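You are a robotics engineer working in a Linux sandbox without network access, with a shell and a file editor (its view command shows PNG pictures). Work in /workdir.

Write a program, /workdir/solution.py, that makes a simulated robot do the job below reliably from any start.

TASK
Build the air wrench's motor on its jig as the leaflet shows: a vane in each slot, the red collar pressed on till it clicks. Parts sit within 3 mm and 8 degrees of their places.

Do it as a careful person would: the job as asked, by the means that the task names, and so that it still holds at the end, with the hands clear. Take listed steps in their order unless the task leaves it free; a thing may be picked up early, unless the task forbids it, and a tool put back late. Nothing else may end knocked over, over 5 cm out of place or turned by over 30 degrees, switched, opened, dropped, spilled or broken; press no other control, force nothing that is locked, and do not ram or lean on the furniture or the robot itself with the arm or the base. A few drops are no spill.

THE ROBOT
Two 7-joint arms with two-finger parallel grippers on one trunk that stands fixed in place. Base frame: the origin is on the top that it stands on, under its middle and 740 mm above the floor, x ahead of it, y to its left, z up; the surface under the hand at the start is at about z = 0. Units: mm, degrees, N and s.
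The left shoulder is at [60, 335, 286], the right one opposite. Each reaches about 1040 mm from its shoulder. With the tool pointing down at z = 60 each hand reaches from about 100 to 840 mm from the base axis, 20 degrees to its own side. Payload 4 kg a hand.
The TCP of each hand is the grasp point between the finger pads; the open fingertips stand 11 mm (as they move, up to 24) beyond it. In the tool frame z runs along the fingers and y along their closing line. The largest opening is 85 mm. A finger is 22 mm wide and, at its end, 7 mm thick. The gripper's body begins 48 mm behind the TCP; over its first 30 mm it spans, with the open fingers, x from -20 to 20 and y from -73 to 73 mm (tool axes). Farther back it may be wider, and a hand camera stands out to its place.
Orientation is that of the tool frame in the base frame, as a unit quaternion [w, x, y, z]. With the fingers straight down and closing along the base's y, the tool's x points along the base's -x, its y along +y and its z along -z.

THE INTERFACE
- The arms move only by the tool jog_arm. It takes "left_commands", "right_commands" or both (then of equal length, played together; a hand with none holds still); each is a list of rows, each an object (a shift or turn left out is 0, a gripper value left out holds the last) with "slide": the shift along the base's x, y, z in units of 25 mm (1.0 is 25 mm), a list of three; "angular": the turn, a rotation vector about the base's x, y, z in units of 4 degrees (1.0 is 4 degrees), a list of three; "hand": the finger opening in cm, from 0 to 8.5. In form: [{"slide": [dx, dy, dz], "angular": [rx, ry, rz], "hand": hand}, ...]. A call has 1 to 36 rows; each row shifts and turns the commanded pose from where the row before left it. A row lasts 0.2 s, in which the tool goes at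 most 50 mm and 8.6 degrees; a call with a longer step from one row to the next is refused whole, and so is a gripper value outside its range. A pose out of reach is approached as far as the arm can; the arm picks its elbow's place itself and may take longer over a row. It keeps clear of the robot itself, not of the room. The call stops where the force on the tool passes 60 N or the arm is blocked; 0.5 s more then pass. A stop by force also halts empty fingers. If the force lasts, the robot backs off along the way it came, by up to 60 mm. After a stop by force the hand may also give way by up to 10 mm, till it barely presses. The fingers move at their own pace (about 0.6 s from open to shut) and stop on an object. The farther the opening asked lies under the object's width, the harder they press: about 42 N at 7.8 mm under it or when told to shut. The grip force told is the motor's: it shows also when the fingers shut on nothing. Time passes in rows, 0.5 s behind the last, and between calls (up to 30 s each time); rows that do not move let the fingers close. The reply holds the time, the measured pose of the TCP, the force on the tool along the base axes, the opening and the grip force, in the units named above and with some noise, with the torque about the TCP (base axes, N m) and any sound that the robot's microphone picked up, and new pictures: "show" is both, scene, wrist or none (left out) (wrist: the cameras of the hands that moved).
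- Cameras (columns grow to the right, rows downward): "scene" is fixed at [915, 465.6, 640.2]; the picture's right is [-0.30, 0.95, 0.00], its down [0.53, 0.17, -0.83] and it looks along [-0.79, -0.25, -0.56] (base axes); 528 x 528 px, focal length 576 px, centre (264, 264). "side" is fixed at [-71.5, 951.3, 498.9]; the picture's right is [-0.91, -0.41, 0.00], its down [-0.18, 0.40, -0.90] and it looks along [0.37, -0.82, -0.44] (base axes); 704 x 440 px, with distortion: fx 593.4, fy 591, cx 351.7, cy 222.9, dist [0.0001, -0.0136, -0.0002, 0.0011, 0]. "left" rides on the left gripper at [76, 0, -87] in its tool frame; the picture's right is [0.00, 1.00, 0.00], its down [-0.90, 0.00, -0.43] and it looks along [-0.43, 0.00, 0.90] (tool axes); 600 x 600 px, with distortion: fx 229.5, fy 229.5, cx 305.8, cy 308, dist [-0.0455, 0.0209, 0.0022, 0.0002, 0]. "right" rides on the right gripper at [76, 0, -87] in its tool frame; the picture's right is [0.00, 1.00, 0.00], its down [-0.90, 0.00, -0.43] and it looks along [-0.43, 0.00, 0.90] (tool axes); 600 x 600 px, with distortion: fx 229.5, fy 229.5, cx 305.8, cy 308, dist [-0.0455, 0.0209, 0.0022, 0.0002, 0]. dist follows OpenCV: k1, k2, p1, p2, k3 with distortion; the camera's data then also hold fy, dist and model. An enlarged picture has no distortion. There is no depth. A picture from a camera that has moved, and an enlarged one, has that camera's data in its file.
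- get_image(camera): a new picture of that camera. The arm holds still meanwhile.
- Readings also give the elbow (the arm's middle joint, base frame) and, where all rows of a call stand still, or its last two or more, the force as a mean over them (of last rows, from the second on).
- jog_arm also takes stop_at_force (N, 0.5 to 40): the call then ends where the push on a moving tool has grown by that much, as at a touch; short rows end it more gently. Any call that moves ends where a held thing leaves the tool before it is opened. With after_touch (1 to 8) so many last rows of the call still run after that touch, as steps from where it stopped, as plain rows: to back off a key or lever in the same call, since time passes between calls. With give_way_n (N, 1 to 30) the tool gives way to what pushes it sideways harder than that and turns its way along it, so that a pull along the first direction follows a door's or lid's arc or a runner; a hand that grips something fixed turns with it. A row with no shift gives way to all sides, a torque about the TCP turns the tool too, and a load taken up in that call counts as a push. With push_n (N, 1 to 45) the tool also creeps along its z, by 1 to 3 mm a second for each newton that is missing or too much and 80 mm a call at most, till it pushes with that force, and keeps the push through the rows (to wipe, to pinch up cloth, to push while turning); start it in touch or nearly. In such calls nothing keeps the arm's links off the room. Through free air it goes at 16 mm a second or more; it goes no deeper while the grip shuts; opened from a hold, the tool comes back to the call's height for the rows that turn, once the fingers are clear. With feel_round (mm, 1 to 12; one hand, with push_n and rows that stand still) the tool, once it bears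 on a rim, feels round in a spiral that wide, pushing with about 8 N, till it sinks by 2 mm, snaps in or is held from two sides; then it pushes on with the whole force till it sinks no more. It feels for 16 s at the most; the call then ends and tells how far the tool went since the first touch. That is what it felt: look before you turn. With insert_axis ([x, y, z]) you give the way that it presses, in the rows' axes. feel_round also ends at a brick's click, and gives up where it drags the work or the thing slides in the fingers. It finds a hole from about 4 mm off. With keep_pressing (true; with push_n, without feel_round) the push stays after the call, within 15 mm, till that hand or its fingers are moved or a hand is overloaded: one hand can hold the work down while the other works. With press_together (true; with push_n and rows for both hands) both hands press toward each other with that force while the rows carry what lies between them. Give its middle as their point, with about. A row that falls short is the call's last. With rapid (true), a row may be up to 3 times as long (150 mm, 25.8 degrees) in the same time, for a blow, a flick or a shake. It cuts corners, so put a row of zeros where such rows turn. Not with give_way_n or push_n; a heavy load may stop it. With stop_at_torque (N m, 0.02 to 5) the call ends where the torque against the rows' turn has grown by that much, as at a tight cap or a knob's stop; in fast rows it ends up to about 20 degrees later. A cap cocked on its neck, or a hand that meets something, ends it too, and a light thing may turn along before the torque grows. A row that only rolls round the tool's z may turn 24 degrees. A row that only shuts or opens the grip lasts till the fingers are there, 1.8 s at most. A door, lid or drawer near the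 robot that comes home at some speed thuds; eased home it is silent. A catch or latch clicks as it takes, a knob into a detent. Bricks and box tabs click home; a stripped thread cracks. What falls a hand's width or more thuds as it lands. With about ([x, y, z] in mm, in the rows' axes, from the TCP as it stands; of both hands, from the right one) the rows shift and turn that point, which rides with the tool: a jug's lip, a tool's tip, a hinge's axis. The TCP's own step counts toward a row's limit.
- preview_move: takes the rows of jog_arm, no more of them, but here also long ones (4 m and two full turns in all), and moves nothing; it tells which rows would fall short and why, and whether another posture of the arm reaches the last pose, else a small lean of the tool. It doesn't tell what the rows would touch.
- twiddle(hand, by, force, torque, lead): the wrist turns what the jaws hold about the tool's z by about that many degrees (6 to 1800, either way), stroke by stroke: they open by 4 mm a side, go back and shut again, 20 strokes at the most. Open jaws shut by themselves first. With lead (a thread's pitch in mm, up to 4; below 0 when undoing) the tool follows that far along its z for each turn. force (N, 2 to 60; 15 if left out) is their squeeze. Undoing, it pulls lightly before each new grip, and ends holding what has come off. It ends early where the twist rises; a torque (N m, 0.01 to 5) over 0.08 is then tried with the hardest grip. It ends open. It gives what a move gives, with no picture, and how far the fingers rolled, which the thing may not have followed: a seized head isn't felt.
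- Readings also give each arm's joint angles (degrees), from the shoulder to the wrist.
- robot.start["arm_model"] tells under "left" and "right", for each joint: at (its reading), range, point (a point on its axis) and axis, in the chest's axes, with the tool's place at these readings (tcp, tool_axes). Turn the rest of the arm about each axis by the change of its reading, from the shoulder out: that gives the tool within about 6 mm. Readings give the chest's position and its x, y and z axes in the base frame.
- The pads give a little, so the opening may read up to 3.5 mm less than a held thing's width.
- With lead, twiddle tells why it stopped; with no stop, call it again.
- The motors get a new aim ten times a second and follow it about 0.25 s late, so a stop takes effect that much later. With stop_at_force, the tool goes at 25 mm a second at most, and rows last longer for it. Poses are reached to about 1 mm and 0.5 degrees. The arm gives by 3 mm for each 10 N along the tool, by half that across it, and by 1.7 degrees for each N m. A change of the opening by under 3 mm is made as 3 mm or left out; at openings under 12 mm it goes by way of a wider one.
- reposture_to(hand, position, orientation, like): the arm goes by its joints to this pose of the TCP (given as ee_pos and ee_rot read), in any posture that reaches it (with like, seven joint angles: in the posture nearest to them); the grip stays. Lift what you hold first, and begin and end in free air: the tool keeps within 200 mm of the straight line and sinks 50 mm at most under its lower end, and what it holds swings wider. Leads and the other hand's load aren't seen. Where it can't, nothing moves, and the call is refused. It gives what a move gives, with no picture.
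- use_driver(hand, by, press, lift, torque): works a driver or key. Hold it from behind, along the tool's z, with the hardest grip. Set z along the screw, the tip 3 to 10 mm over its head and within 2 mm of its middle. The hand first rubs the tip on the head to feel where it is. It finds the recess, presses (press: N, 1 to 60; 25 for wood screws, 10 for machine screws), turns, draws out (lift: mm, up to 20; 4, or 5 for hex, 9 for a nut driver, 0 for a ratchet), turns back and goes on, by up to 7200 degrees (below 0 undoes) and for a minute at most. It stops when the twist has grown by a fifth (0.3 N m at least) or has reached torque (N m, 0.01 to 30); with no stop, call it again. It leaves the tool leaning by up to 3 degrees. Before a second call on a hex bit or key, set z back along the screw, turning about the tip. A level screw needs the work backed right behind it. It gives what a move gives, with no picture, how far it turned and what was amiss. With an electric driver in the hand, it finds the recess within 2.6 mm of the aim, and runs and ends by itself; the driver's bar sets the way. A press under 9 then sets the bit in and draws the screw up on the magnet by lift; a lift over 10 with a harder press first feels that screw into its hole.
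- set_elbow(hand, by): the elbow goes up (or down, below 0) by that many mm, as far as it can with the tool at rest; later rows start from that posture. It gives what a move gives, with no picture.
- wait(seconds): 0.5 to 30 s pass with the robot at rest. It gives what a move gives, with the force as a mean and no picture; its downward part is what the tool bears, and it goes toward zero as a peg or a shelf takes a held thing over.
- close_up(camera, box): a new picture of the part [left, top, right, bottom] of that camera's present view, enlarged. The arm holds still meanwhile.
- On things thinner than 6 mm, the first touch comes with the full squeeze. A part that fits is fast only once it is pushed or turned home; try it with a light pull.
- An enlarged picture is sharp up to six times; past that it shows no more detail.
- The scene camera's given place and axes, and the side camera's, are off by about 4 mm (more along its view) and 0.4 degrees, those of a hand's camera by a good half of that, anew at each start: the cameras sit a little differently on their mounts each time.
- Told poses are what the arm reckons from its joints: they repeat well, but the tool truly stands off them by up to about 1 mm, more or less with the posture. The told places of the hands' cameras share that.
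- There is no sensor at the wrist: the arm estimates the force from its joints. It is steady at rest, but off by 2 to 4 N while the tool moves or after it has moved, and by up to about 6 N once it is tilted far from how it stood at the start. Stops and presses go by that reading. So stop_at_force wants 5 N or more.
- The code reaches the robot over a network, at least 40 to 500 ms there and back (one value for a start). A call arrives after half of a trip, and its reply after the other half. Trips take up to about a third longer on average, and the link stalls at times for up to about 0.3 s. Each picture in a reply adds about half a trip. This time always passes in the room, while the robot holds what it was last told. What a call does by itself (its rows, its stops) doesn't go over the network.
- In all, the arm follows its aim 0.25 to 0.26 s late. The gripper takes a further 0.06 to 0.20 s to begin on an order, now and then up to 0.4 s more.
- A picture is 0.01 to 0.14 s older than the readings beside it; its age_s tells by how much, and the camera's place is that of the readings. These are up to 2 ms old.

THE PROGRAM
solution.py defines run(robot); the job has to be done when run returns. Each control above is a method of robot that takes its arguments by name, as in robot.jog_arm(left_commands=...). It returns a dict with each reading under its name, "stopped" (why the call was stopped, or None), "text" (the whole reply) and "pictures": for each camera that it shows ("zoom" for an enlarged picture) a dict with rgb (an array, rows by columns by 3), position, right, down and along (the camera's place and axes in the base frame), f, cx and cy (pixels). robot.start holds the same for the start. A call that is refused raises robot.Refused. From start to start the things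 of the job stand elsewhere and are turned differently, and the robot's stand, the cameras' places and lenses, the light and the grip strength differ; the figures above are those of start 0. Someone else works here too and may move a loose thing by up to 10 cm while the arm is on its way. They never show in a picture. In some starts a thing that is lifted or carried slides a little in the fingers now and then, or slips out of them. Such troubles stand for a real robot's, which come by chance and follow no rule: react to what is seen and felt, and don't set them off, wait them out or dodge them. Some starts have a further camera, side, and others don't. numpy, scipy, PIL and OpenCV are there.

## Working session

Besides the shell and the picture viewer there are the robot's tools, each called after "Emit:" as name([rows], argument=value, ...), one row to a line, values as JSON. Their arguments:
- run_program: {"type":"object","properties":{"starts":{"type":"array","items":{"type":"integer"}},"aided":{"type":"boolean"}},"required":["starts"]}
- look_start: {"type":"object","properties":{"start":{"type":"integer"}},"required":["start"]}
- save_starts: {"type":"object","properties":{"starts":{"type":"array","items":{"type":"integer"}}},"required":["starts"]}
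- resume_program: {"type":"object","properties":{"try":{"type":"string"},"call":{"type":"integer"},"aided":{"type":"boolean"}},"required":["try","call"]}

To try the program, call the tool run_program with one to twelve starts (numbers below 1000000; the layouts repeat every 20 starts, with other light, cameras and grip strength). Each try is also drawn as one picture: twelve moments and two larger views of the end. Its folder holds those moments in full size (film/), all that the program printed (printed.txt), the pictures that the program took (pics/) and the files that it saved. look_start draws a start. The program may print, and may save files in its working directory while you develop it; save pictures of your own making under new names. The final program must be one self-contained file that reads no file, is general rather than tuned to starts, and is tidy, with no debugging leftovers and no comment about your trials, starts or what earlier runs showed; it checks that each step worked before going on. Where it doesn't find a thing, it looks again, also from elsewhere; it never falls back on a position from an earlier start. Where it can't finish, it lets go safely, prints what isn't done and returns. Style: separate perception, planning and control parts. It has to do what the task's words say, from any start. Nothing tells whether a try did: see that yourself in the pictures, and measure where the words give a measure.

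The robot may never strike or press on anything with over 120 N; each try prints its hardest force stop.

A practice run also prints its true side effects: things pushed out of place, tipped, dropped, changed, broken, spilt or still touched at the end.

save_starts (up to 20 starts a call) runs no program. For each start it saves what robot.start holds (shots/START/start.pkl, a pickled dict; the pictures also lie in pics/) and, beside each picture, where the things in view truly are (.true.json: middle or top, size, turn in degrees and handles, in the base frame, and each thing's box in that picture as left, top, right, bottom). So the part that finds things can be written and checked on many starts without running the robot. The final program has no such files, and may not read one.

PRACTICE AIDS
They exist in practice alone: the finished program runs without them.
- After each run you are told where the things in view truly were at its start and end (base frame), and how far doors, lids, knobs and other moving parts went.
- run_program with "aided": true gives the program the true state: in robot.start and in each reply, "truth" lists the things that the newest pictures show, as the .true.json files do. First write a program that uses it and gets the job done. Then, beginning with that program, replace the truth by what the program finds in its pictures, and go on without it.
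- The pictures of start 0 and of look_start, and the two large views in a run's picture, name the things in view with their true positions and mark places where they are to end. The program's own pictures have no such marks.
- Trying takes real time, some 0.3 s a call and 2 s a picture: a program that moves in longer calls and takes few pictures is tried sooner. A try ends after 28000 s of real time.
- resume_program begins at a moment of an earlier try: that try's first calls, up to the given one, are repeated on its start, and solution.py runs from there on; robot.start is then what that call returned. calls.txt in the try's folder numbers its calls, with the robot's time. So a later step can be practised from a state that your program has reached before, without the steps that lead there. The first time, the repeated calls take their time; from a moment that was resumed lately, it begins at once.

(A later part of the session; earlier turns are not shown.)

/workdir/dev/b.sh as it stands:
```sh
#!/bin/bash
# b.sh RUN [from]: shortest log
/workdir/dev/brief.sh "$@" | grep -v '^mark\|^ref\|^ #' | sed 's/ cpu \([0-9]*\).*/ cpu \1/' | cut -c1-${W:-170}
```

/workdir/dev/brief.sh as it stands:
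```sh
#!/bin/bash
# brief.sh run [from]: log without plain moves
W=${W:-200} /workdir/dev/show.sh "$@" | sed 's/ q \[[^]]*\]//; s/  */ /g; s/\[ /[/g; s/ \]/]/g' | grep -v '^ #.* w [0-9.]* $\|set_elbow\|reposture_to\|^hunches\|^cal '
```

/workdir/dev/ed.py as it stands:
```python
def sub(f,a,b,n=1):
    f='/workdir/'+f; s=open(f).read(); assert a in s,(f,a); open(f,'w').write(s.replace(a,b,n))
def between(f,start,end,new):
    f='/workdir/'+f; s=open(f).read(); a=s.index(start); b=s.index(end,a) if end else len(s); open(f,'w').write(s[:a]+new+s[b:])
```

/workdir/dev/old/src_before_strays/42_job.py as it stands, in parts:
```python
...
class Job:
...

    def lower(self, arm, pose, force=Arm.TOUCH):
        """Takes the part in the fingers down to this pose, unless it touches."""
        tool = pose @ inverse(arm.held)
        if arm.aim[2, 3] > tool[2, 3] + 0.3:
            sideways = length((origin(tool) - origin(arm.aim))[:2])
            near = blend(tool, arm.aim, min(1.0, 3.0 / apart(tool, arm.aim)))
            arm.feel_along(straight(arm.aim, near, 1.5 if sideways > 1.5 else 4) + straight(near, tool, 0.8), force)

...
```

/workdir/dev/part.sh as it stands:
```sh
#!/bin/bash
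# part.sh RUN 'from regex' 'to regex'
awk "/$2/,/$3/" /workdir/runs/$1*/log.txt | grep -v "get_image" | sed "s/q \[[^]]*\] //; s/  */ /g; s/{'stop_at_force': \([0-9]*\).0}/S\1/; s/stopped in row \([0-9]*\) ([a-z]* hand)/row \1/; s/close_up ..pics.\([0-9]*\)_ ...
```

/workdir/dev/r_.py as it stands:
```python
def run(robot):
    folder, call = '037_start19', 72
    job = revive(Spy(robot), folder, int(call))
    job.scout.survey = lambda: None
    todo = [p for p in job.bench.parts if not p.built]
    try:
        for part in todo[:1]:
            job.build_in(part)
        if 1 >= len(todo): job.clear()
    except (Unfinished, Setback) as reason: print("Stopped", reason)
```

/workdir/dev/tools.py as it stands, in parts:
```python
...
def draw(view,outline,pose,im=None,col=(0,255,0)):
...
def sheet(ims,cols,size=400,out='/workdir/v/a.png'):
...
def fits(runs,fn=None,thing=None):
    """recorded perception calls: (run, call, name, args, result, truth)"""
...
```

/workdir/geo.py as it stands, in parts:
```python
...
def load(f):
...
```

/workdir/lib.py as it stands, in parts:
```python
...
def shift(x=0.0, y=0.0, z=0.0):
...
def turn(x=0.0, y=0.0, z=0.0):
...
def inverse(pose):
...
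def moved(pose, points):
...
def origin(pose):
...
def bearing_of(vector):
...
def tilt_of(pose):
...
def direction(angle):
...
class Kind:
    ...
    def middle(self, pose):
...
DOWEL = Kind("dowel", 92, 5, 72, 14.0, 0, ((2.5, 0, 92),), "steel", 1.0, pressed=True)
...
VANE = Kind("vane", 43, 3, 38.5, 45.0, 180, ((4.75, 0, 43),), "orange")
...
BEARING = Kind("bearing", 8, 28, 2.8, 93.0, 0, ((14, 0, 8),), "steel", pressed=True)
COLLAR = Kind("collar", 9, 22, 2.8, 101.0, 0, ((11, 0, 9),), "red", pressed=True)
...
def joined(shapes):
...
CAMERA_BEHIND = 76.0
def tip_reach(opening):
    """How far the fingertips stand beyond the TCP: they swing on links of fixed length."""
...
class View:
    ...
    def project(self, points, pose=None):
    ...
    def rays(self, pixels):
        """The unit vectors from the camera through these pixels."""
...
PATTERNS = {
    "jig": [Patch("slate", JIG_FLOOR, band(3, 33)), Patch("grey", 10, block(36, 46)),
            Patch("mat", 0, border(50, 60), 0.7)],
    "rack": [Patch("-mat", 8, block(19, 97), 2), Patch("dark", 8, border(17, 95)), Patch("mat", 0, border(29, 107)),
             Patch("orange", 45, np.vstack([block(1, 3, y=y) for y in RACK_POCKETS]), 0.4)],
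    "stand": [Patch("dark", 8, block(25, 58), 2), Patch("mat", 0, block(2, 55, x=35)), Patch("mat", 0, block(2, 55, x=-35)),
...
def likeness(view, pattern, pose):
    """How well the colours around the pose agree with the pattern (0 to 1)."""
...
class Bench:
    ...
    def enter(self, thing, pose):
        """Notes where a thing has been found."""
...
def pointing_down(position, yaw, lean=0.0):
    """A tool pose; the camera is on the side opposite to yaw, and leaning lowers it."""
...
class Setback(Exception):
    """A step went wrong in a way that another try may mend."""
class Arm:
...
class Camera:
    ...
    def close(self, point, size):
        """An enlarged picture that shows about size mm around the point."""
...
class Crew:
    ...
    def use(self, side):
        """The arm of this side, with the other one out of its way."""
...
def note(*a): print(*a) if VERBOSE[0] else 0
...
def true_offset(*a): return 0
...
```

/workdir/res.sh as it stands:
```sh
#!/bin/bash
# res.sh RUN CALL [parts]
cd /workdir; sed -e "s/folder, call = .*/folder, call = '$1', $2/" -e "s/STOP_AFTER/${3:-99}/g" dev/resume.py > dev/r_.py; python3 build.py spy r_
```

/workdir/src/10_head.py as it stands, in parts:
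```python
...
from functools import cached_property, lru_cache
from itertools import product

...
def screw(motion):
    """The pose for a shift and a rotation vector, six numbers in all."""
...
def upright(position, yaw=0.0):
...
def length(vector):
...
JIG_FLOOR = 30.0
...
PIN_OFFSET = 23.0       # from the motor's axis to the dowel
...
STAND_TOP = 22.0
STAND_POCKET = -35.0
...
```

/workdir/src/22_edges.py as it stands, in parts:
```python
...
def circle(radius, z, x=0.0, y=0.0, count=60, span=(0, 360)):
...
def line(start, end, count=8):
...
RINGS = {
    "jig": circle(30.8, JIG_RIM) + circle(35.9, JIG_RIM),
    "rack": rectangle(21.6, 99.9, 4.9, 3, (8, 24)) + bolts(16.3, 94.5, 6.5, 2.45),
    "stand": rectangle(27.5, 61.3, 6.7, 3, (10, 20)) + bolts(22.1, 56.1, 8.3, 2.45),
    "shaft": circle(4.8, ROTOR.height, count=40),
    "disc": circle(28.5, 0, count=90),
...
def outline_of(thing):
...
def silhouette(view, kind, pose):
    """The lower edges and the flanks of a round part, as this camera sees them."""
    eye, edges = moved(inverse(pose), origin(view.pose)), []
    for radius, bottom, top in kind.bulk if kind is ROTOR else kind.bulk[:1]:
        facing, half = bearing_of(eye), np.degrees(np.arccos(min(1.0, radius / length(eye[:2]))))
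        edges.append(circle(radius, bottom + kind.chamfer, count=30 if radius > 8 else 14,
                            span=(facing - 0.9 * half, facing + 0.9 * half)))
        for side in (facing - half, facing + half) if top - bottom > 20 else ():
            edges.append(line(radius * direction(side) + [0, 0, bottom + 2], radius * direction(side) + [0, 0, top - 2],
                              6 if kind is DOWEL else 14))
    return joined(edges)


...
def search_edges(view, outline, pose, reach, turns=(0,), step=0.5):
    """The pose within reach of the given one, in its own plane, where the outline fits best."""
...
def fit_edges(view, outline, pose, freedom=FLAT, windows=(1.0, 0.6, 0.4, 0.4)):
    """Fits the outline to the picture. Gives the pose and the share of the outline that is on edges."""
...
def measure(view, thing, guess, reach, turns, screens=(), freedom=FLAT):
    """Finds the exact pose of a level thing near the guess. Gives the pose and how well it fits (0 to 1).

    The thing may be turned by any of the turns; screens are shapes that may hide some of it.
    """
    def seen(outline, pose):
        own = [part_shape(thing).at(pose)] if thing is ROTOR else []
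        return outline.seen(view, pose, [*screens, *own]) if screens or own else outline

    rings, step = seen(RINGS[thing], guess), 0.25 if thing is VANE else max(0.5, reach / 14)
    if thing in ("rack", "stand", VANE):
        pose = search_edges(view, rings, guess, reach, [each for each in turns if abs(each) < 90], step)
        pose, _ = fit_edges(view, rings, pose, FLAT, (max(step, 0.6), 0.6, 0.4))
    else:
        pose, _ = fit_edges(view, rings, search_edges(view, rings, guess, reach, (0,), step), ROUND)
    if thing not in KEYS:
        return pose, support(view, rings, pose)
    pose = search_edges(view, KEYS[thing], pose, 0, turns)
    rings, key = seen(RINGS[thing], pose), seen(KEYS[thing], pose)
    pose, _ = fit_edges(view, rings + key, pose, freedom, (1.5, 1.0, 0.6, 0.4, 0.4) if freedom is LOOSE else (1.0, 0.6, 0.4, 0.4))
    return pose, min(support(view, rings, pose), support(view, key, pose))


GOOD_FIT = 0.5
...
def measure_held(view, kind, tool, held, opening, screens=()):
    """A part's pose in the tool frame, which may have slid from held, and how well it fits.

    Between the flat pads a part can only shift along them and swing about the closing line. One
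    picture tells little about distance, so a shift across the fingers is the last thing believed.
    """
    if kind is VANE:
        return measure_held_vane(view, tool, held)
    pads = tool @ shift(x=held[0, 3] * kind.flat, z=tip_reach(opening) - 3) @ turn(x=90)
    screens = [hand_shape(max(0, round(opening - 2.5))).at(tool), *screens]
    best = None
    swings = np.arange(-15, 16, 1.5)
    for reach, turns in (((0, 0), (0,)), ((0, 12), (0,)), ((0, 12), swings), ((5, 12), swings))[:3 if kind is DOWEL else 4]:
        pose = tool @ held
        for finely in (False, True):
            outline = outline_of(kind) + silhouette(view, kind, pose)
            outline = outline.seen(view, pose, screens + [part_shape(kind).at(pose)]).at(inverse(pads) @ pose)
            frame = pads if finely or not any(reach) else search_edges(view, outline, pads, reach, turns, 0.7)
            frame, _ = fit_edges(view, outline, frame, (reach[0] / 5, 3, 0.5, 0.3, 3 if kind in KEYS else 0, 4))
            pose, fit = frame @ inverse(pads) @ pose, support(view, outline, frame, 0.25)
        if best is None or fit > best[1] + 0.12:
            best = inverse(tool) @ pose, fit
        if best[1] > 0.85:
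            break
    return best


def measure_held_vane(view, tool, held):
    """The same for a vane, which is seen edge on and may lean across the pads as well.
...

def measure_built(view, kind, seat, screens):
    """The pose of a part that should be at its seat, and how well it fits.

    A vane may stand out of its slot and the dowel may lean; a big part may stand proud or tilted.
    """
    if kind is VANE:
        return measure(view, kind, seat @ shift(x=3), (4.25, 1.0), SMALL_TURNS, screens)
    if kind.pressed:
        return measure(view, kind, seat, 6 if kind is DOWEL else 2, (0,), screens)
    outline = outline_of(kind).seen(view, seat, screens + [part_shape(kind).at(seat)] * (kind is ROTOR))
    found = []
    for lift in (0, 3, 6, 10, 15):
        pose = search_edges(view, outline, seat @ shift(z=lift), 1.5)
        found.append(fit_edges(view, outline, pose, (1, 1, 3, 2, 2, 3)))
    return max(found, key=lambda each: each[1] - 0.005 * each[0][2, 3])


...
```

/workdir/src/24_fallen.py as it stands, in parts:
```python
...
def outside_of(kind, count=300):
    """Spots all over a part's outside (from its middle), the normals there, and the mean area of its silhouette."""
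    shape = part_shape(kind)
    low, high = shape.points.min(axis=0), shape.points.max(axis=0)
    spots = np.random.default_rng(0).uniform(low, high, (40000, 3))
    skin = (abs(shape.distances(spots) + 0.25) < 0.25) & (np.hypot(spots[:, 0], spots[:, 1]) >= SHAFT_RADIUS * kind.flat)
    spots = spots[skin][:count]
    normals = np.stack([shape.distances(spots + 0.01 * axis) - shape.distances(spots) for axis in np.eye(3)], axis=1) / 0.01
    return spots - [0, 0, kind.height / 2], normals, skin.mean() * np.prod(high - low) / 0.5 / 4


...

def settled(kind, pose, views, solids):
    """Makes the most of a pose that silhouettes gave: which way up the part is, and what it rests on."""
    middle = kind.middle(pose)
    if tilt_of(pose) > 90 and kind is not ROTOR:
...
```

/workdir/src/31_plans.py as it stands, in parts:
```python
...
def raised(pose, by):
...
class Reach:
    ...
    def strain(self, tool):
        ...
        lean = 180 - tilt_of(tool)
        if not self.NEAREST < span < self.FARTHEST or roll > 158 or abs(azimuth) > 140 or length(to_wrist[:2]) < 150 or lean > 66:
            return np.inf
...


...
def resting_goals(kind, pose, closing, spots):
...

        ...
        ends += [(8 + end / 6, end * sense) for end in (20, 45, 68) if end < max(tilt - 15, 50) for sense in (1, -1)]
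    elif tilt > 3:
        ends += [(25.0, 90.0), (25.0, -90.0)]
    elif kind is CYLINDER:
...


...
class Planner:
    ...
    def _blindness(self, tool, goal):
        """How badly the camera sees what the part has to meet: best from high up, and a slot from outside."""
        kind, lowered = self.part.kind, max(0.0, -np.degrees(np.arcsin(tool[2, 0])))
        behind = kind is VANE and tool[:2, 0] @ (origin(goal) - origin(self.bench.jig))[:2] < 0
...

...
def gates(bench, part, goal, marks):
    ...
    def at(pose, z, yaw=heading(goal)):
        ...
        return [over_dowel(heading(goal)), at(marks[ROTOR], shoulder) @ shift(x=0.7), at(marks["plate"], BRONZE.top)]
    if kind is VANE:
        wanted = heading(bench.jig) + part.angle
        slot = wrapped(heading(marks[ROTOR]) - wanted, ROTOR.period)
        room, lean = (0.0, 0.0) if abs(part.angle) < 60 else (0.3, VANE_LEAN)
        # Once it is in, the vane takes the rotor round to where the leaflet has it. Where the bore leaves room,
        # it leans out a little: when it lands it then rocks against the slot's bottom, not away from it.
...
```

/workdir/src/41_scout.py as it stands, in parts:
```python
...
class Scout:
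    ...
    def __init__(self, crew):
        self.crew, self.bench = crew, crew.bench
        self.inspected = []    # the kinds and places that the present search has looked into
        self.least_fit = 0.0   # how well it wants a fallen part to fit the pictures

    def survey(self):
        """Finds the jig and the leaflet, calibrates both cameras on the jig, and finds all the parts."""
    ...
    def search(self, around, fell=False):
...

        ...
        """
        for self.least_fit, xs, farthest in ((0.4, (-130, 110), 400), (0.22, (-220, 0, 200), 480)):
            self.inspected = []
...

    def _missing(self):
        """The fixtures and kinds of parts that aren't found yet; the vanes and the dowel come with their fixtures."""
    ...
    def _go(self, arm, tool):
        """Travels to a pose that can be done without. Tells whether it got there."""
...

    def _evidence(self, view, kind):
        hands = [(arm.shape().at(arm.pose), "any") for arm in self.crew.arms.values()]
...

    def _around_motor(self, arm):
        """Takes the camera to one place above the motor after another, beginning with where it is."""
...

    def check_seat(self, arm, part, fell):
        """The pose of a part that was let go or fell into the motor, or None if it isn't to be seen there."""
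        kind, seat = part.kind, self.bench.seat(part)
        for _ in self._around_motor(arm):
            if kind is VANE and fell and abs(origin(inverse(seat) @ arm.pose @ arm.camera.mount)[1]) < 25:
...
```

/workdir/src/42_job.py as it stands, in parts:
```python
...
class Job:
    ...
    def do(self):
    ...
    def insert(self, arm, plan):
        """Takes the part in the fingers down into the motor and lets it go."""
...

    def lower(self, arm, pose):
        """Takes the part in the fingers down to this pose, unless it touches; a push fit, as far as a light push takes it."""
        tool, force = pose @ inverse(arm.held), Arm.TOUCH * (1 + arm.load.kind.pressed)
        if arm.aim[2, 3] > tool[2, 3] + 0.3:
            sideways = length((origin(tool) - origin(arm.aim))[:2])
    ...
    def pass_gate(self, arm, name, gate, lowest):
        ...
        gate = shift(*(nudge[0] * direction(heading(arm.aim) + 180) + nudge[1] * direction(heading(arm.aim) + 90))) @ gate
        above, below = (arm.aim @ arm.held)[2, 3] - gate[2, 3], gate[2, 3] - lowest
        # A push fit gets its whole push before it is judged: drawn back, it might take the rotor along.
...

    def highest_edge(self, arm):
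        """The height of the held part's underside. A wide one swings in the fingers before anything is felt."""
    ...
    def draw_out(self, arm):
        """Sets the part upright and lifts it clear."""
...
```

View /workdir/v/a.png

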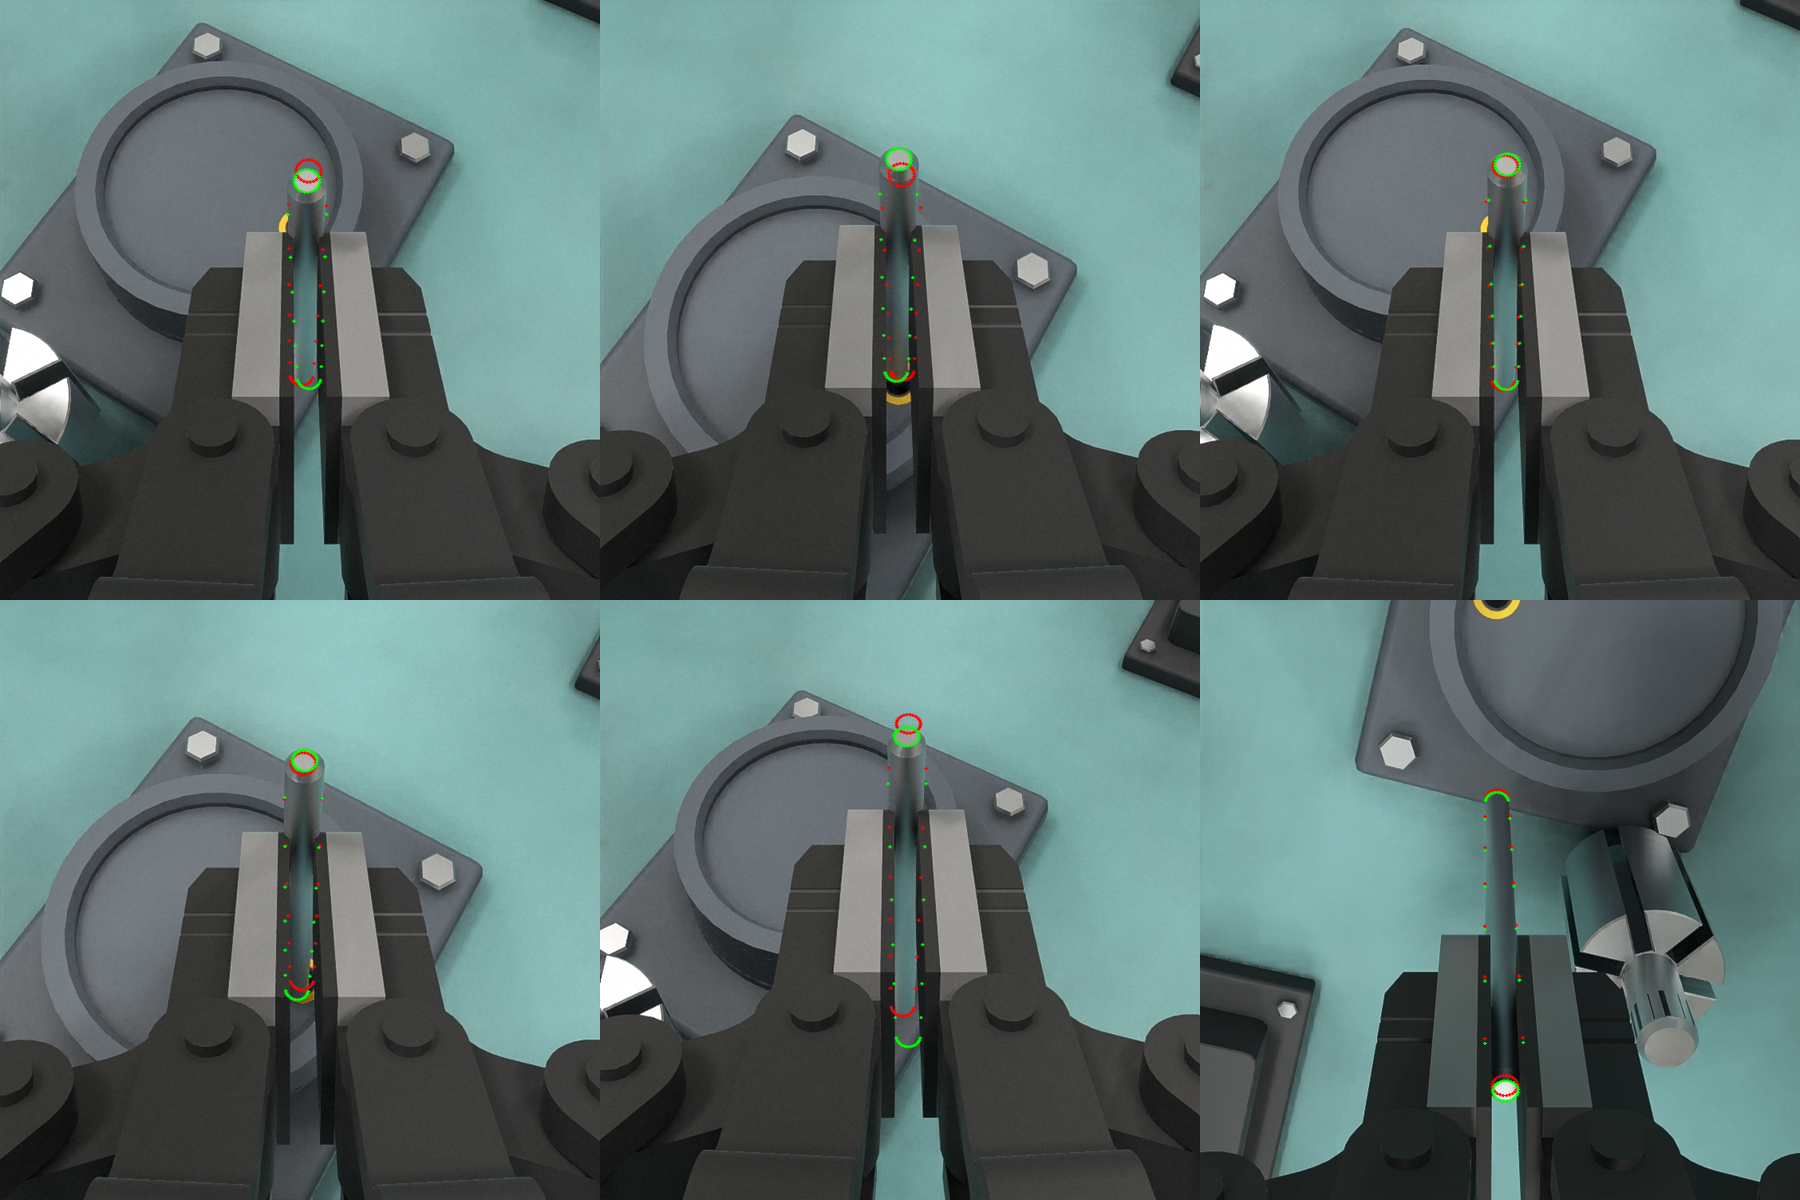

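```bash
cd /workdir && python3 - <<'E'
import sys; sys.path.insert(0,'dev')
from ed import *
sub('src/22_edges.py','''    if kind is VANE:
        return measure_held_vane(view, tool, held)
''','''    if kind is VANE:
        return measure_held_vane(view, tool, held)
    if kind is DOWEL:
        return measure_held_dowel(view, tool, held)
''')
sub('src/22_edges.py','((5, 12), swings))[:3 if kind is DOWEL else 4]:','((5, 12), swings)):')
sub('src/22_edges.py','''def measure_built(''','''def measure_held_dowel(view, tool, held):
    """The same for the dowel, whose flanks can't be told from the pads' edges: its two ends have to do."""
    grip = np.clip((tip_reach(DOWEL.width) - 3 - held[2, 3]) / held[2, 2], 40, DOWEL.height - 5)
    pivot = turn(z=bearing_of(held[1, :3]) - 90) @ shift(z=grip) @ turn(x=90)    # its y along the dowel, its z the closing line
    facing = bearing_of(moved(inverse(tool @ held), origin(view.pose)))
    top = (RINGS[DOWEL] + circle(2.5, DOWEL.height - DOWEL.chamfer, count=12)).at(inverse(pivot))
    foot = circle(2.5, DOWEL.chamfer, count=20, span=(facing - 55, facing + 55)).at(inverse(pivot))
    found = []
    for swing in (1.5, 10):
        frame = search_edges(view, top, tool @ held @ pivot, (0, 12), (0,), 0.3)
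        frame = search_edges(view, foot, frame, 0, np.arange(-swing, swing + 0.1, 0.25), 0.4)
        frame = search_edges(view, top, frame, (0, 4), (0,), 0.3)
        found.append(fit_edges(view, top + foot, frame, (0.15, 3, 0.1, 0, 0, 4), (0.6, 0.4, 0.4)))
    frame, fit = found[found[1][1] > found[0][1] + 0.12]
    return inverse(tool) @ frame @ inverse(pivot), fit


def measure_built(''')
between('src/22_edges.py','''            edges.append(line(radius * direction(side)''','''    return joined(edges)''','''            edges.append(line(radius * direction(side) + [0, 0, bottom + 2], radius * direction(side) + [0, 0, top - 2], 14))
''')
sub('src/24_fallen.py','''    spots = spots[skin][:count]
''','''    spots = spots[skin][np.argsort(spots[skin, 2])][np.linspace(0, skin.sum() - 1, count).astype(int)]
''')
sub('src/31_plans.py','max(0.0, -np.degrees(np.arcsin(tool[2, 0])))','np.degrees(np.arcsin(np.clip(-tool[2, 0], 0, 1)))')
sub('src/31_plans.py','lean > 66','lean > 72')
sub('src/31_plans.py','''    elif tilt > 3:
        ends +=''','''    elif tilt > 3 or kind is DOWEL:
        ends +=''')
between('src/42_job.py','    def lower(self','        if arm.aim[2, 3] > tool','''    def lower(self, arm, pose, force=Arm.TOUCH):
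        """Takes the part in the fingers down to this pose, unless that needs more than the force."""
        tool = pose @ inverse(arm.held)
''')
between('src/42_job.py','''        above, below = (arm.aim''','''    def highest_edge''','''        kind, above, below = arm.load.kind, (arm.aim @ arm.held)[2, 3] - gate[2, 3], gate[2, 3] - lowest
        # It lines up early, for the dowel is loose in its hole and easiest to set upright from high up.
        for height in [above - 8] * int(above > 13) + [2]:
            self.lower(arm, raised(gate, height))
        # What goes on the shaft gets its whole push before it is judged: drawn back, it might take the rotor along.
        pushes = [(self.PAST_GATE, 1.8, Arm.TOUCH)] * int(self.PAST_GATE <= below and kind not in (BEARING, COLLAR))
        for depth, enough, force in pushes + [(below, 1.0, 2 * Arm.TOUCH)] * kind.pressed:
            self.lower(arm, raised(gate, -depth), force)
            if self.highest_edge(arm) > gate[2, 3] - enough:
                self.misses.update([name, "gate"])
                self.draw_out(arm)
                raise Setback("it didn't go in")

''')
E
python3 build.py; cat > dev/held_dowel.py <<'E'
import sys; sys.path.insert(0,'/workdir/dev')
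from tools import *
ims=[]
for g in sys.argv[1:]:
  for run,n,name,args,res,tr in fits(g,'measure_held','dowel'):
    view,kind,tool,held,opening,screens=args
    im=view.rgb[:,:,::-1].copy(); new,fit=measure_held(*args)
    for h,col in ((held,(0,0,255)),(new,(0,255,0))):
        pose=tool@h; im=draw(view,outline_of(kind)+silhouette(view,kind,pose),pose,im,col)
    ims.append(im[80:530,230:380]); t=[t for t in tr if 'dowel' in t['name']][0]
    print(run,n,'fit %.2f'%fit,'true-new',(t['centre']-DOWEL.middle(tool@new)).round(1),'true-old',(t['centre']-DOWEL.middle(tool@res[0])).round(1),'foot moved',(origin(tool@new)-origin(tool@held)).round(1),'tilt %.1f'%tilt_of(tool@new),t['tilt'])
ims+=[ims[0]*0]*(-len(ims)%12); cv2.imwrite('/workdir/v/a.png',np.vstack([np.hstack(ims[i:i+12]) for i in range(0,len(ims),12)]))
E
python3 dev/held_dowel.py 042 '03[4-7]'; python3 dev/fallen_test.py 042
```

```text
042_start19 117 fit 0.93 true-new [ 0.9  0.  -0.3] true-old [-0.6  1.1 -4.1] foot moved [-0.4  0.4 -2.5] tilt 0.5 180
042_start19 123 fit 0.92 true-new [-0.6  0.6 -2.8] true-old [ 1.  -1.   1.5] foot moved [ 0.8 -1.8  2.6] tilt 1.3 178
042_start19 129 fit 1.00 true-new [ 1.1 -1.2  1. ] true-old [ 1.1 -1.7  1.8] foot moved [0.2 0.  0.6] tilt 0.3 180
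042_start19 134 fit 1.00 true-new [ 0.1 -0.7  2.2] true-old [ 0.8 -0.8  2.2] foot moved [ 1.7 -2.4 -0.1] tilt 1.8 179
042_start19 168 fit 0.93 true-new [ 1.  -0.8  0.6] true-old [-2.3  3.9 -3.9] foot moved [-0.5  0.6 -2.5] tilt 0.6 180
035_start3 72 fit 0.93 true-new [ 0.9 -0.2  0.3] true-old [ 0.9 -0.2  0.3] foot moved [-0.2 -0.3 -0.5] tilt 0.3 0
035_start5 75 fit 0.92 true-new [-0.6  0.2  0.3] true-old [-0.6  0.2  0.3] foot moved [-0.1 -0.1  0.3] tilt 0.3 0
035_start6 69 fit 0.91 true-new [0.7 0.2 0.2] true-old [0.7 0.1 0.2] foot moved [-0.2 -0.  -0.6] tilt 0.3 0
035_start7 73 fit 0.96 true-new [ 0.6 -0.1 -0.6] true-old [ 0.5 -0.  -0.6] foot moved [0.3 0.3 0.8] tilt 0.2 0
035_start8 78 fit 0.92 true-new [-0.5  0.8  0.1] true-old [-0.5  0.8  0.1] foot moved [0.2 0.4 0.4] tilt 0.1 0
035_start9 77 fit 0.90 true-new [ 0.5 -0.3  0.6] true-old [ 0.5 -0.2  0.6] foot moved [-0.6  0.3 -0.3] tilt 0.5 0
036_start10 76 fit 0.94 true-new [ 1.   1.  -0.7] true-old [ 0.9  1.  -0.7] foot moved [0.3 0.4 0.8] tilt 0.2 1
036_start11 81 fit 0.93 true-new [ 0.3 -0.7  0.2] true-old [ 0.3 -0.7  0.1] foot moved [0.5 0.1 0.1] tilt 0.3 0
036_start13 72 fit 0.93 true-new [ 0.7  0.6 -1. ] true-old [ 0.7  0.6 -1.1] foot moved [0.1 0.4 1.1] tilt 0.5 0
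036_start14 71 fit 0.93 true-new [ 0.9 -0.5 -0.2] true-old [ 0.9 -0.5 -0.3] foot moved [ 0.3 -0.2 -0.2] tilt 0.1 0
036_start18 88 fit 0.94 true-new [-0.3  0.4  0.2] true-old [-0.3  0.4  0.2] foot moved [ 0.1  0.4 -0.2] tilt 0.0 0
037_start12 76 fit 0.89 true-new [-0.4  0.7 -0.9] true-old [-0.3  0.7 -0.8] foot moved [-0.1  0.1  1.1] tilt 0.4 0
037_start16 76 fit 0.96 true-new [-0.3 -0.1  0.5] true-old [-0.3 -0.1  0.5] foot moved [ 0.6 -0.3 -0.1] tilt 0.4 0
037_start17 79 fit 0.93 true-new [ 0.   0.1 -0. ] true-old [ 0.   0.1 -0.1] foot moved [-0.1 -0.4 -0.2] tilt 0.4 0
037_start18 101 fit 0.93 true-new [-0.1  0.3  0.5] true-old [-0.2  0.3  0.4] foot moved [-0.1 -0.  -0.7] tilt 0.2 0
037_start18 111 fit 0.95 true-new [-0.2  0.2  0.4] true-old [-0.2  0.1  0.4] foot moved [0.3 0.5 0.4] tilt 0.5 0
start19 85 dowel fit 0.50 (was 0.51) - raw tilt 90 tilt 90.0 dir -1 | true ([0.5, 0.5, -0.5], 90, 89.0) 4.5s
start19 103 dowel fit 0.41 (was 0.43) - raw tilt 90 tilt 90.0 dir -180 | true ([0.9, -0.4, -0.5], 90, 90.0) 4.6s
start19 154 dowel fit 0.41 (was 0.45) - raw tilt 90 tilt 90.0 dir -52 | true ([-0.1, -0.1, -0.5], 90, -142.0) 4.5s
```

```bash
cd /workdir && sed -i 's/((0.4, (-130, 110), 400), (0.22,/((0.33, (-130, 110), 400), (0.22,/' src/41_scout.py && ./res.sh 037_start19 72 1
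```

```text
(no output)
```

Emit:
resume_program(try="037_start19", call=72, aided=true)

```text
start 19: the program ran to its end; ended at 470 s after 223 calls; force stops 0; side effects: none; picture: runs/043_start19/film.png
truly, at the start (base frame, mm): long dowel middle [315.0, 160.0, 54.0], turned -90.0 degrees; bronze end plate middle [125.0, -11.0, 8.0], turned 171.0 degrees; slotted rotor middle [240.0, -64.0, 40.0], turned -62.0 degrees; motor cylinder middle [28.0, 193.0, 24.0], turned 71.0 degrees; fibre vane middle [200.0, -110.0, 30.0], turned -90.0 degrees; fibre vane middle [200.0, -140.0, 30.0], turned -90.0 degrees; fibre vane middle [200.0, -170.0, 30.0], turned -90.0 degrees; fibre vane middle [200.0, -200.0, 30.0], turned -90.0 degrees; fibre vane middle [200.0, -230.0, 30.0], turned -90.0 degrees; fibre vane middle [200.0, -260.0, 30.0], turned -90.0 degrees; alloy end plate middle [311.0, -145.0, 6.0], turned -100.0 degrees; rotor bearing middle [351.0, -22.0, 4.0], turned 93.0 degrees; snap collar middle [304.0, -373.0, 5.0], turned 90.0 degrees; leaflet middle [540.0, -107.0, 133.0], turned -88.0 degrees; tool oil tin middle [607.0, -550.0, 55.0], turned -76.0 degrees
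truly, at the end (base frame, mm): long dowel middle [264.0, 14.0, 72.0], turned -135.0 degrees; bronze end plate middle [125.0, -11.0, 8.0], turned 171.0 degrees; slotted rotor middle [240.0, -64.0, 40.0], turned -62.0 degrees; motor cylinder middle [28.0, 193.0, 24.0], turned 71.0 degrees; fibre vane middle [200.0, -110.0, 30.0], turned -90.0 degrees; fibre vane middle [200.0, -140.0, 30.0], turned -90.0 degrees; fibre vane middle [200.0, -170.0, 30.0], turned -90.0 degrees; fibre vane middle [200.0, -200.0, 30.0], turned -90.0 degrees; fibre vane middle [200.0, -230.0, 30.0], turned -90.0 degrees; fibre vane middle [200.0, -260.0, 30.0], turned -90.0 degrees; alloy end plate middle [311.0, -145.0, 6.0], turned -100.0 degrees; rotor bearing middle [351.0, -22.0, 4.0], turned 93.0 degrees; snap collar middle [304.0, -373.0, 5.0], turned 90.0 degrees
dowel: there is no way to take it
dowel: it slipped out of the fingers
the right arm has no way there
Stopped can't find the dowel
```

```bash
cd /workdir && W=200 dev/b.sh 043 | head -60;  W=150 dev/part.sh 043 '^hold' '^seat' | grep -v pic | head -30
```

```text
== dowel 0.0 @72 cpu 0
suspects [('dowel',[244.0,69.0,0.0])]
inspect dowel [243.7 69.18 0.] -> [241.41 69.56 2.5] axis [-1. 0.03 0.] fit 0.45 true ([0.6,0.4,-0.5],90)
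shove right [303.66 77.85 25.44] [193.7 80.87 25.44]
SETBACK there is no way to take it
== dowel 0.0 @90 cpu 10
suspects [('dowel',[146.0,72.0,-0.0])]
inspect dowel [145.98 72.28 -0.] -> [141.07 72.79 2.5] axis [-1. 0.03 0.] fit 0.41 true ([-0.1,0.2,-0.5],90)
plan right 3.3 lean 35 55 width 5.0 19.0 goal [268.16 10.16 14.] 0
touch False at -0.86 advance 0.11
hold [-48.96 0.05 66.] moved [1.35 0.05 0.41] [0. 0.85 -0.] fit 0.9 true ([-0.6,-0.7,-0.1],180) tilt 0.71
hold [-49.94 -0.08 65.28] moved [-0.98 -0.13 -0.72] [-0. -0.86 0.] fit 0.96 true ([-0.8,0.2,-0.4],179) tilt 0.76
SETBACK it slipped out of the fingers
== dowel 0.0 @124 cpu 19
suspects []
suspects []
suspects []
suspects []
suspects [('dowel',[125.0,-10.0,15.0])]
inspect dowel [124.73 -10.49 15.] -> [189.96 20.84 50.55] axis [-0.31 -0.04 0.95] fit -0.0 true ([74.0,-6.8,21.4],172)
suspects [('dowel',[-135.0,39.0,0.0])]
inspect dowel [-135.41 38.72 0.] -> [-169.27 13.43 2.5] axis [0.52 -0.85 0.] fit -0.03 true ([433.3,0.6,69.5],172)
suspects []
suspects []
suspects []
suspects []
suspects []
suspects []
suspects []
suspects []
suspects []
suspects []
suspects []
suspects [('dowel',[607.0,272.0,0.0])]
inspect dowel [607.21 271.87 0.] -> [632.76 343.34 58.87] axis [-0.05 0.99 0.12] fit 0.0 true ([-368.8,-329.3,13.1],172)
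suspects []
suspects []
suspects []
suspects []
suspects []
suspects []
suspects [('dowel',[201.0,-229.0,52.0])]
inspect dowel [201.36 -228.95 52.5] -> [206.24 -227.63 22.5] axis [0. 1. 0.] fit -0.0 true ([57.8,241.6,49.5],172)
suspects []
suspects []
suspects []
suspects []
suspects []
suspects []
suspects []
hold [-48.96 0.05 66. ] moved [1.35 0.05 0.41] [ 0. 0.85 -0. ] fit 0.9 true ([-0.6, -0.7, -0.1], 180) tilt 0.71
mark jig [-0.89 0.49 0. ] 0.04 fit 0.77
 #118 t175.2 r n5 [284.6, -7.1, 122.8] F [2.7, -2.5, 0.1] g 31.4 w 4.8 
 #119 t177.1 r n6 S7 [284.5, -6.9, 115.2] F [0.9, -0.6, -0.2] g 31.4 w 4.8 
 #120 t178.8 r n5 S7 [284.6, -6.9, 110.8] F [1.1, -0.8, 1.2] g 32.1 w 4.8 
 #121 t180.8 r n5 S7 [284.7, -6.7, 106.1] F [2.8, -0.8, 2.5] g 31.3 w 4.8 row 5: TOUCH 
hold [-49.94 -0.08 65.28] moved [-0.98 -0.13 -0.72] [-0. -0.86 0. ] fit 0.96 true ([-0.8, 0.2, -0.4], 179) tilt 0.76
 #123 t182.6 r n7 S14 [284.7, -6.7, 94.4] F [1.4, 0.2, 1.1] g 26.2 w 0.0 row 5: the held thing left the tool; the commanded pose is now the measured o
SETBACK it slipped out of the fingers
 #124 t183.7 r n1 1.4 [284.5, -6.7, 94.3] F [1.4, 0.3, 1.3] g 0.0 w 14.0 
== dowel 0.0 @124 cpu 19 dow(19,4,72 y-45 t172)
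 #126 t187.7 r n15 [252.9, -16.4, 211.1] F [1.0, 0.4, -1.3] g 0.0 w 14.0 
 #127 t189.2 r n1 8.5 [253.0, -16.2, 210.7] F [2.7, 0.1, -0.6] g 0.1 w 85.2 
suspects []
 #130 t191.4 r n1 [252.4, -15.4, 209.7] F [1.5, -1.3, -0.5] g 0.1 w 85.2 
hunches []
suspects []
 #133 t194.2 r n4 [329.1, -85.4, 209.5] F [0.7, 1.0, -1.2] g 0.2 w 85.2 
hunches []
suspects []
 #136 t197.2 r n5 [340.7, 65.2, 209.7] F [1.2, -0.9, -0.2] g 0.1 w 85.2 
hunches []
suspects []
 #139 t200.7 r n8 [115.5, -100.9, 209.7] F [1.4, -0.3, -1.7] g 0.0 w 85.2 
hunches []
suspects [('dowel', [125.0, -10.0, 15.0])]
 #142 t203.6 r n4 [195.1, -138.8, 149.3] F [0.5, -0.9, 0.6] g 0.1 w 85.2 
 #145 t206.5 r n8 [162.4, 49.6, 149.1] F [2.2, -0.9, -0.1] g 0.0 w 85.2 
 #148 t210.3 r n12 [91.9, -73.0, 149.3] F [1.6, -1.4, -0.3] g 0.0 w 85.2 
inspect dowel [124.73 -10.49 15. ] -> [189.96 20.84 50.55] axis [-0.31 -0.04 0.95] fit -0.0 true ([74.0, -6.8, 21.4], 172)
```

```bash
cd /workdir && for f in runs/0[23]*/log.txt; do awk '/^== dowel/{d=1} /^== bronze/{d=0} d&&/^lowered/{gsub(/[][]/," "); printf "%s ", $4; print prev} {prev=$0}' $f; done | sed 's/q \[[^]]*\]//; s/{[^}]*}//; s/  */ /g' | cut -c1-110
```

```text
25.55 #82 t120.4 l n7 [318.0, 159.9, 126.1] F [-1.1, 1.1, 1.5] w 4.8 stopped in row 3 (left hand): TOUCH 
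24.96 #110 t132.9 l n7 [318.2, 159.8, 127.1] F [-0.5, 0.5, -1.5] w 4.7 stopped in row 3 (left hand): TOUCH 
19.62 #74 t96.1 r n7 [218.7, 111.2, 117.4] F [-2.3, 0.2, 11.0] w 4.8 
24.86 #81 t123.9 l n7 [319.0, 259.2, 120.9] F [-0.2, -2.1, -3.1] w 4.8 stopped in row 3 (left hand): TOUCH 
26.77 #85 t122.3 l n7 [319.2, 160.3, 122.4] F [-0.2, 0.5, -1.2] w 4.8 stopped in row 3 (left hand): TOUCH 
24.56 #112 t128.6 l n7 [318.7, 160.3, 121.2] F [-1.7, 0.1, -5.7] w 4.7 stopped in row 3 (left hand): TOUCH 
19.09 #74 t97.1 r n7 [218.2, 111.1, 116.9] F [-1.9, -1.4, 12.5] w 4.8 
18.53 #77 t100.9 r n7 [268.0, 10.9, 116.5] F [-0.8, -1.5, 11.4] g 29.8 w 4.8 
26.03 #81 t103.3 r n7 [268.9, 11.0, 122.9] F [2.3, 0.1, -1.3] g 36.8 w 4.8 stopped in row 4 (right hand): TOUC
25.43 #74 t100.5 r n7 [267.4, 10.9, 123.1] F [1.4, -2.3, -1.4] g 32.7 w 4.7 stopped in row 4 (right hand): TOU
18.73 #79 t119.5 l n7 [318.3, 159.3, 115.0] F [-1.4, -0.2, 18.6] g 35.8 w 4.8 
19.96 #83 t127.8 l n7 [319.9, 258.8, 116.3] F [0.8, -1.5, 1.3] g 30.7 w 5.0 stopped in row 6 (left hand): TOUC
17.49 #82 t101.7 r n7 [268.6, 10.6, 114.9] F [1.0, -0.3, 11.8] g 39.9 w 4.8 
17.44 #82 t122.7 l n7 [318.7, 159.1, 113.5] F [-0.2, 0.6, 13.8] g 28.5 w 4.8 
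25.76 #86 t128.1 l n7 [317.6, 160.5, 123.0] F [-0.1, -0.8, 0.1] g 39.5 w 4.8 stopped in row 3 (left hand): TOU
19.29 #78 t108.6 l n7 [318.8, 159.9, 115.3] F [-2.1, 0.3, 20.7] g 38.6 w 4.8 
17.48 #76 t91.1 r n7 [266.9, 11.2, 115.1] F [0.5, 1.2, 10.6] g 41.4 w 4.8 
24.07 #93 t111.2 l n7 [318.2, 160.2, 121.3] F [-0.2, 0.2, -6.5] g 30.8 w 4.9 stopped in row 3 (left hand): TOU
24.53 #82 t121.8 r n7 [323.8, -158.0, 119.9] F [0.0, -1.7, -7.2] g 27.6 w 4.9 stopped in row 4 (right hand): T
25.95 #81 t119.4 r n7 [269.7, 10.4, 123.9] F [-0.6, 0.6, 1.5] g 28.8 w 4.8 stopped in row 3 (right hand): TOUC
25.53 #84 t104.2 r n7 [269.2, 10.2, 122.1] F [1.3, 2.4, -3.2] g 27.9 w 4.8 stopped in row 4 (right hand): TOUC
19.44 #116 t137.9 l n7 [319.1, 159.9, 116.6] F [-0.1, 0.1, 0.5] g 31.0 w 4.9 stopped in row 7 (left hand): TOU
```

```bash
cd /workdir && python3 - <<'E'
import sys; sys.path.insert(0,'dev')
from ed import *
sub('src/42_job.py','''        for depth, enough, force in pushes + [(below, 1.0, 2 * Arm.TOUCH)] * kind.pressed:
''','''        crosswise = kind is DOWEL and tilt_of(arm.held) < 155    # a push would squeeze it out of the fingertips
        for depth, enough, force in pushes + [(below, 1.0, 2 * Arm.TOUCH)] * (kind.pressed and not crosswise):
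''')
sub('src/24_fallen.py','''def settled(''','''def find_planted(views, hole):
    """The dowel's pose if it stands or leans in the hole with this mouth, else None.

    Its flanks mirror the mat, so its top has to be seen from two sides.
    """
    lines = []
    for view in views:
        pose, fit = measure(view, DOWEL, upright(hole - [0, 0, 8]), 18, (0,))
        if fit > GOOD_FIT and likeness(view, PATTERNS[DOWEL], pose) > 0.05:
            lines.append((origin(view.pose), view.rays(view.project(moved(pose, [[0, 0, DOWEL.height]])))[0]))
    for (first, ray), (second, other) in combinations(lines, 2):
        ranges = np.linalg.lstsq(np.column_stack([ray, -other]), second - first, rcond=None)[0]
        tops = np.array([first + ranges[0] * ray, second + ranges[1] * other])
        out = tops.mean(axis=0) - hole
        if length(tops[0] - tops[1]) < 2 and 0 < DOWEL.height - length(out) < 19:
            return screw([*tops.mean(axis=0), *np.degrees(np.cross([0, 0, 1], out / length(out)))]) @ shift(z=-DOWEL.height)
    return None


def settled(''')
sub('src/10_head.py','from itertools import product','from itertools import combinations, product')
sub('src/22_edges.py','0.25 if thing is VANE else max(0.5, reach / 14)','{VANE: 0.25, DOWEL: 0.5}.get(thing, max(0.5, reach / 14))')
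between('src/41_scout.py','    def _around_motor','    def check_seat','''    def _around(self, arm, centre):
        """Takes the camera to one place above this point after another, beginning with where it is."""
        if length((origin(arm.pose) - centre)[:2]) < 90:
            yield
        for swing, ahead in ((60, 20), (-60, 20), (0, CAMERA_BEHIND)):
            yaw = bearing_of(centre - arm.reach.shoulder) + np.clip(arm.roll, 160, 200) + swing
            if self._go(arm, pointing_down([*centre[:2], 155], yaw) @ shift(x=-ahead)):
                yield

''')
sub('src/41_scout.py','self._around_motor(arm)','self._around(arm, origin(self.bench.jig))')
sub('src/41_scout.py','''            self.inspected = []
            if fell:
''','''            self.inspected = []
            self._look_into_holes(around)
            if fell:
''')
sub('src/41_scout.py','''    def _evidence(self''','''    def _look_into_holes(self, around):
        """A dowel that was lost above the jig or its stand may still be in the hole there."""
        for name, mouth in (("jig", [PIN_OFFSET, 0, JIG_FLOOR]), ("stand", [0, STAND_POCKET, STAND_TOP])):
            hole = moved(self.bench.fixtures[name], mouth) if DOWEL in self._missing() else None
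            if hole is not None and length((hole - around)[:2]) < 30:
                arm = self.crew.use(self.crew.busy)
                pose = find_planted([arm.camera.close(hole + [0, 0, 84], 55) for _ in self._around(arm, hole)], hole)
                note("planted", None if pose is None else (origin(pose), tilt_of(pose), true_offset(DOWEL, pose, np.eye(4))))
                if pose is not None:
                    self.bench.enter(DOWEL, pose)

    def _evidence(self''')
E
./res.sh 043_start19 124 1
```

```text
(no output)
```

Emit:
resume_program(try="043_start19", call=124, aided=true)

```text
start 19: the program ran to its end; ended at 271 s after 63 calls; force stops 0; side effects: none; picture: runs/044_start19/film.png
truly, at the start (base frame, mm): long dowel middle [315.0, 160.0, 54.0], turned -90.0 degrees; bronze end plate middle [125.0, -11.0, 8.0], turned 171.0 degrees; slotted rotor middle [240.0, -64.0, 40.0], turned -62.0 degrees; motor cylinder middle [28.0, 193.0, 24.0], turned 71.0 degrees; fibre vane middle [200.0, -110.0, 30.0], turned -90.0 degrees; fibre vane middle [200.0, -140.0, 30.0], turned -90.0 degrees; fibre vane middle [200.0, -170.0, 30.0], turned -90.0 degrees; fibre vane middle [200.0, -200.0, 30.0], turned -90.0 degrees; fibre vane middle [200.0, -230.0, 30.0], turned -90.0 degrees; fibre vane middle [200.0, -260.0, 30.0], turned -90.0 degrees; alloy end plate middle [311.0, -145.0, 6.0], turned -100.0 degrees; rotor bearing middle [351.0, -22.0, 4.0], turned 93.0 degrees; snap collar middle [304.0, -373.0, 5.0], turned 90.0 degrees; leaflet middle [540.0, -107.0, 133.0], turned -88.0 degrees; tool oil tin middle [607.0, -550.0, 55.0], turned -76.0 degrees
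truly, at the end (base frame, mm): long dowel middle [267.0, 9.0, 60.0], turned -135.0 degrees; bronze end plate middle [125.0, -11.0, 8.0], turned 171.0 degrees; slotted rotor middle [240.0, -64.0, 40.0], turned -62.0 degrees; motor cylinder middle [28.0, 193.0, 24.0], turned 71.0 degrees; fibre vane middle [200.0, -110.0, 30.0], turned -90.0 degrees; fibre vane middle [200.0, -140.0, 30.0], turned -90.0 degrees; fibre vane middle [200.0, -170.0, 30.0], turned -90.0 degrees; fibre vane middle [200.0, -200.0, 30.0], turned -90.0 degrees; fibre vane middle [200.0, -230.0, 30.0], turned -90.0 degrees; fibre vane middle [200.0, -260.0, 30.0], turned -90.0 degrees; alloy end plate middle [311.0, -145.0, 6.0], turned -100.0 degrees; rotor bearing middle [351.0, -22.0, 4.0], turned 93.0 degrees; snap collar middle [304.0, -373.0, 5.0], turned 90.0 degrees; leaflet middle [540.0, -107.0, 133.0], turned -88.0 degrees
the right arm didn't get through: out of reach
```

```bash
cd /workdir && W=200 dev/b.sh 044 | head -30; head -3 runs/043_start19/calls.txt
```

```text
== dowel 0.0 @124 cpu 0
planted None
suspects [('dowel',[312.0,-55.0,-0.0])]
inspect dowel [311.74 -54.85 -0.] -> [308.32 -55.15 2.5] axis [0.94 0.35 0.] fit 0.47 true ([0.7,0.1,-0.5],90)
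plan right 4.8 lean 35 55 width 5.0 19.0 goal [268.16 10.16 14.] 0
touch False at -1.06 advance 0.11
hold [-38.74 -0.06 56.67] moved [1.08 -0.06 -0.11] [0. 0.51 -0.] fit 0.96 true ([-0.5,0.3,0.5],180) tilt 0.62
hold [-38.73 -0.55 56.03] moved [0.01 -0.5 -0.64] [0. -0.42 -0.] fit 0.96 true ([-0.8,0.6,0.0],179) tilt 0.32
lowered [267.46 9.71 27.67] [267.35 10.38 14.]
touch 12.26
pressed -1.04 False
seat [-2.17 -1.65 0.] [0. 0. 0.] fit 1.0 colours 1.0
1 2.2 s jog_arm
2 2.4 s get_image
3 3.9 s jog_arm
```

```bash
cd /workdir && W=170 dev/part.sh 044 '^== dowel' '^planted' | head -20; cat > /tmp/v.py <<'E'
import sys; sys.path.insert(0,'/workdir/dev')
from tools import *
ims=[]
for run,n,name,args,res,tr in fits(sys.argv[1],'measure','dowel'):
    print(n,res[1],origin(res[0]),likeness(args[0],PATTERNS[DOWEL],res[0]),[(t['centre'],t['tilt']) for t in tr if 'dowel' in t['name']])
    ims.append(draw(args[0],RINGS[DOWEL],res[0]))
sheet(ims,4,400)
E
python3 /tmp/v.py 044
```

```text
== dowel 0.0 @124 cpu 0 
 #125 pic 151
 #127 t182.5 r n11 [325.5, -6.6, 180.6] F [0.0, 1.1, -2.0] g 0.0 w 14.0 
 #129 t185.6 r n11 [249.6, 17.1, 155.4] F [0.1, -1.6, -1.7] g 0.1 w 14.0 
 #130 pic 157
 #132 t188.3 r n8 [209.3, -37.6, 155.8] F [1.7, 0.3, -0.9] g 0.2 w 14.0 
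 #133 pic 160
planted None
133 0.0 [250.16  -7.84  22.  ] 0.0 [([309.0, -55.0, 2.0], 90)]
133 0.5 [258.6   26.13  22.  ] 0.7243862349349703 [([309.0, -55.0, 2.0], 90)]
133 1.0 [267.02  10.47  22.  ] 0.3280993103981018 [([309.0, -55.0, 2.0], 90)]
```

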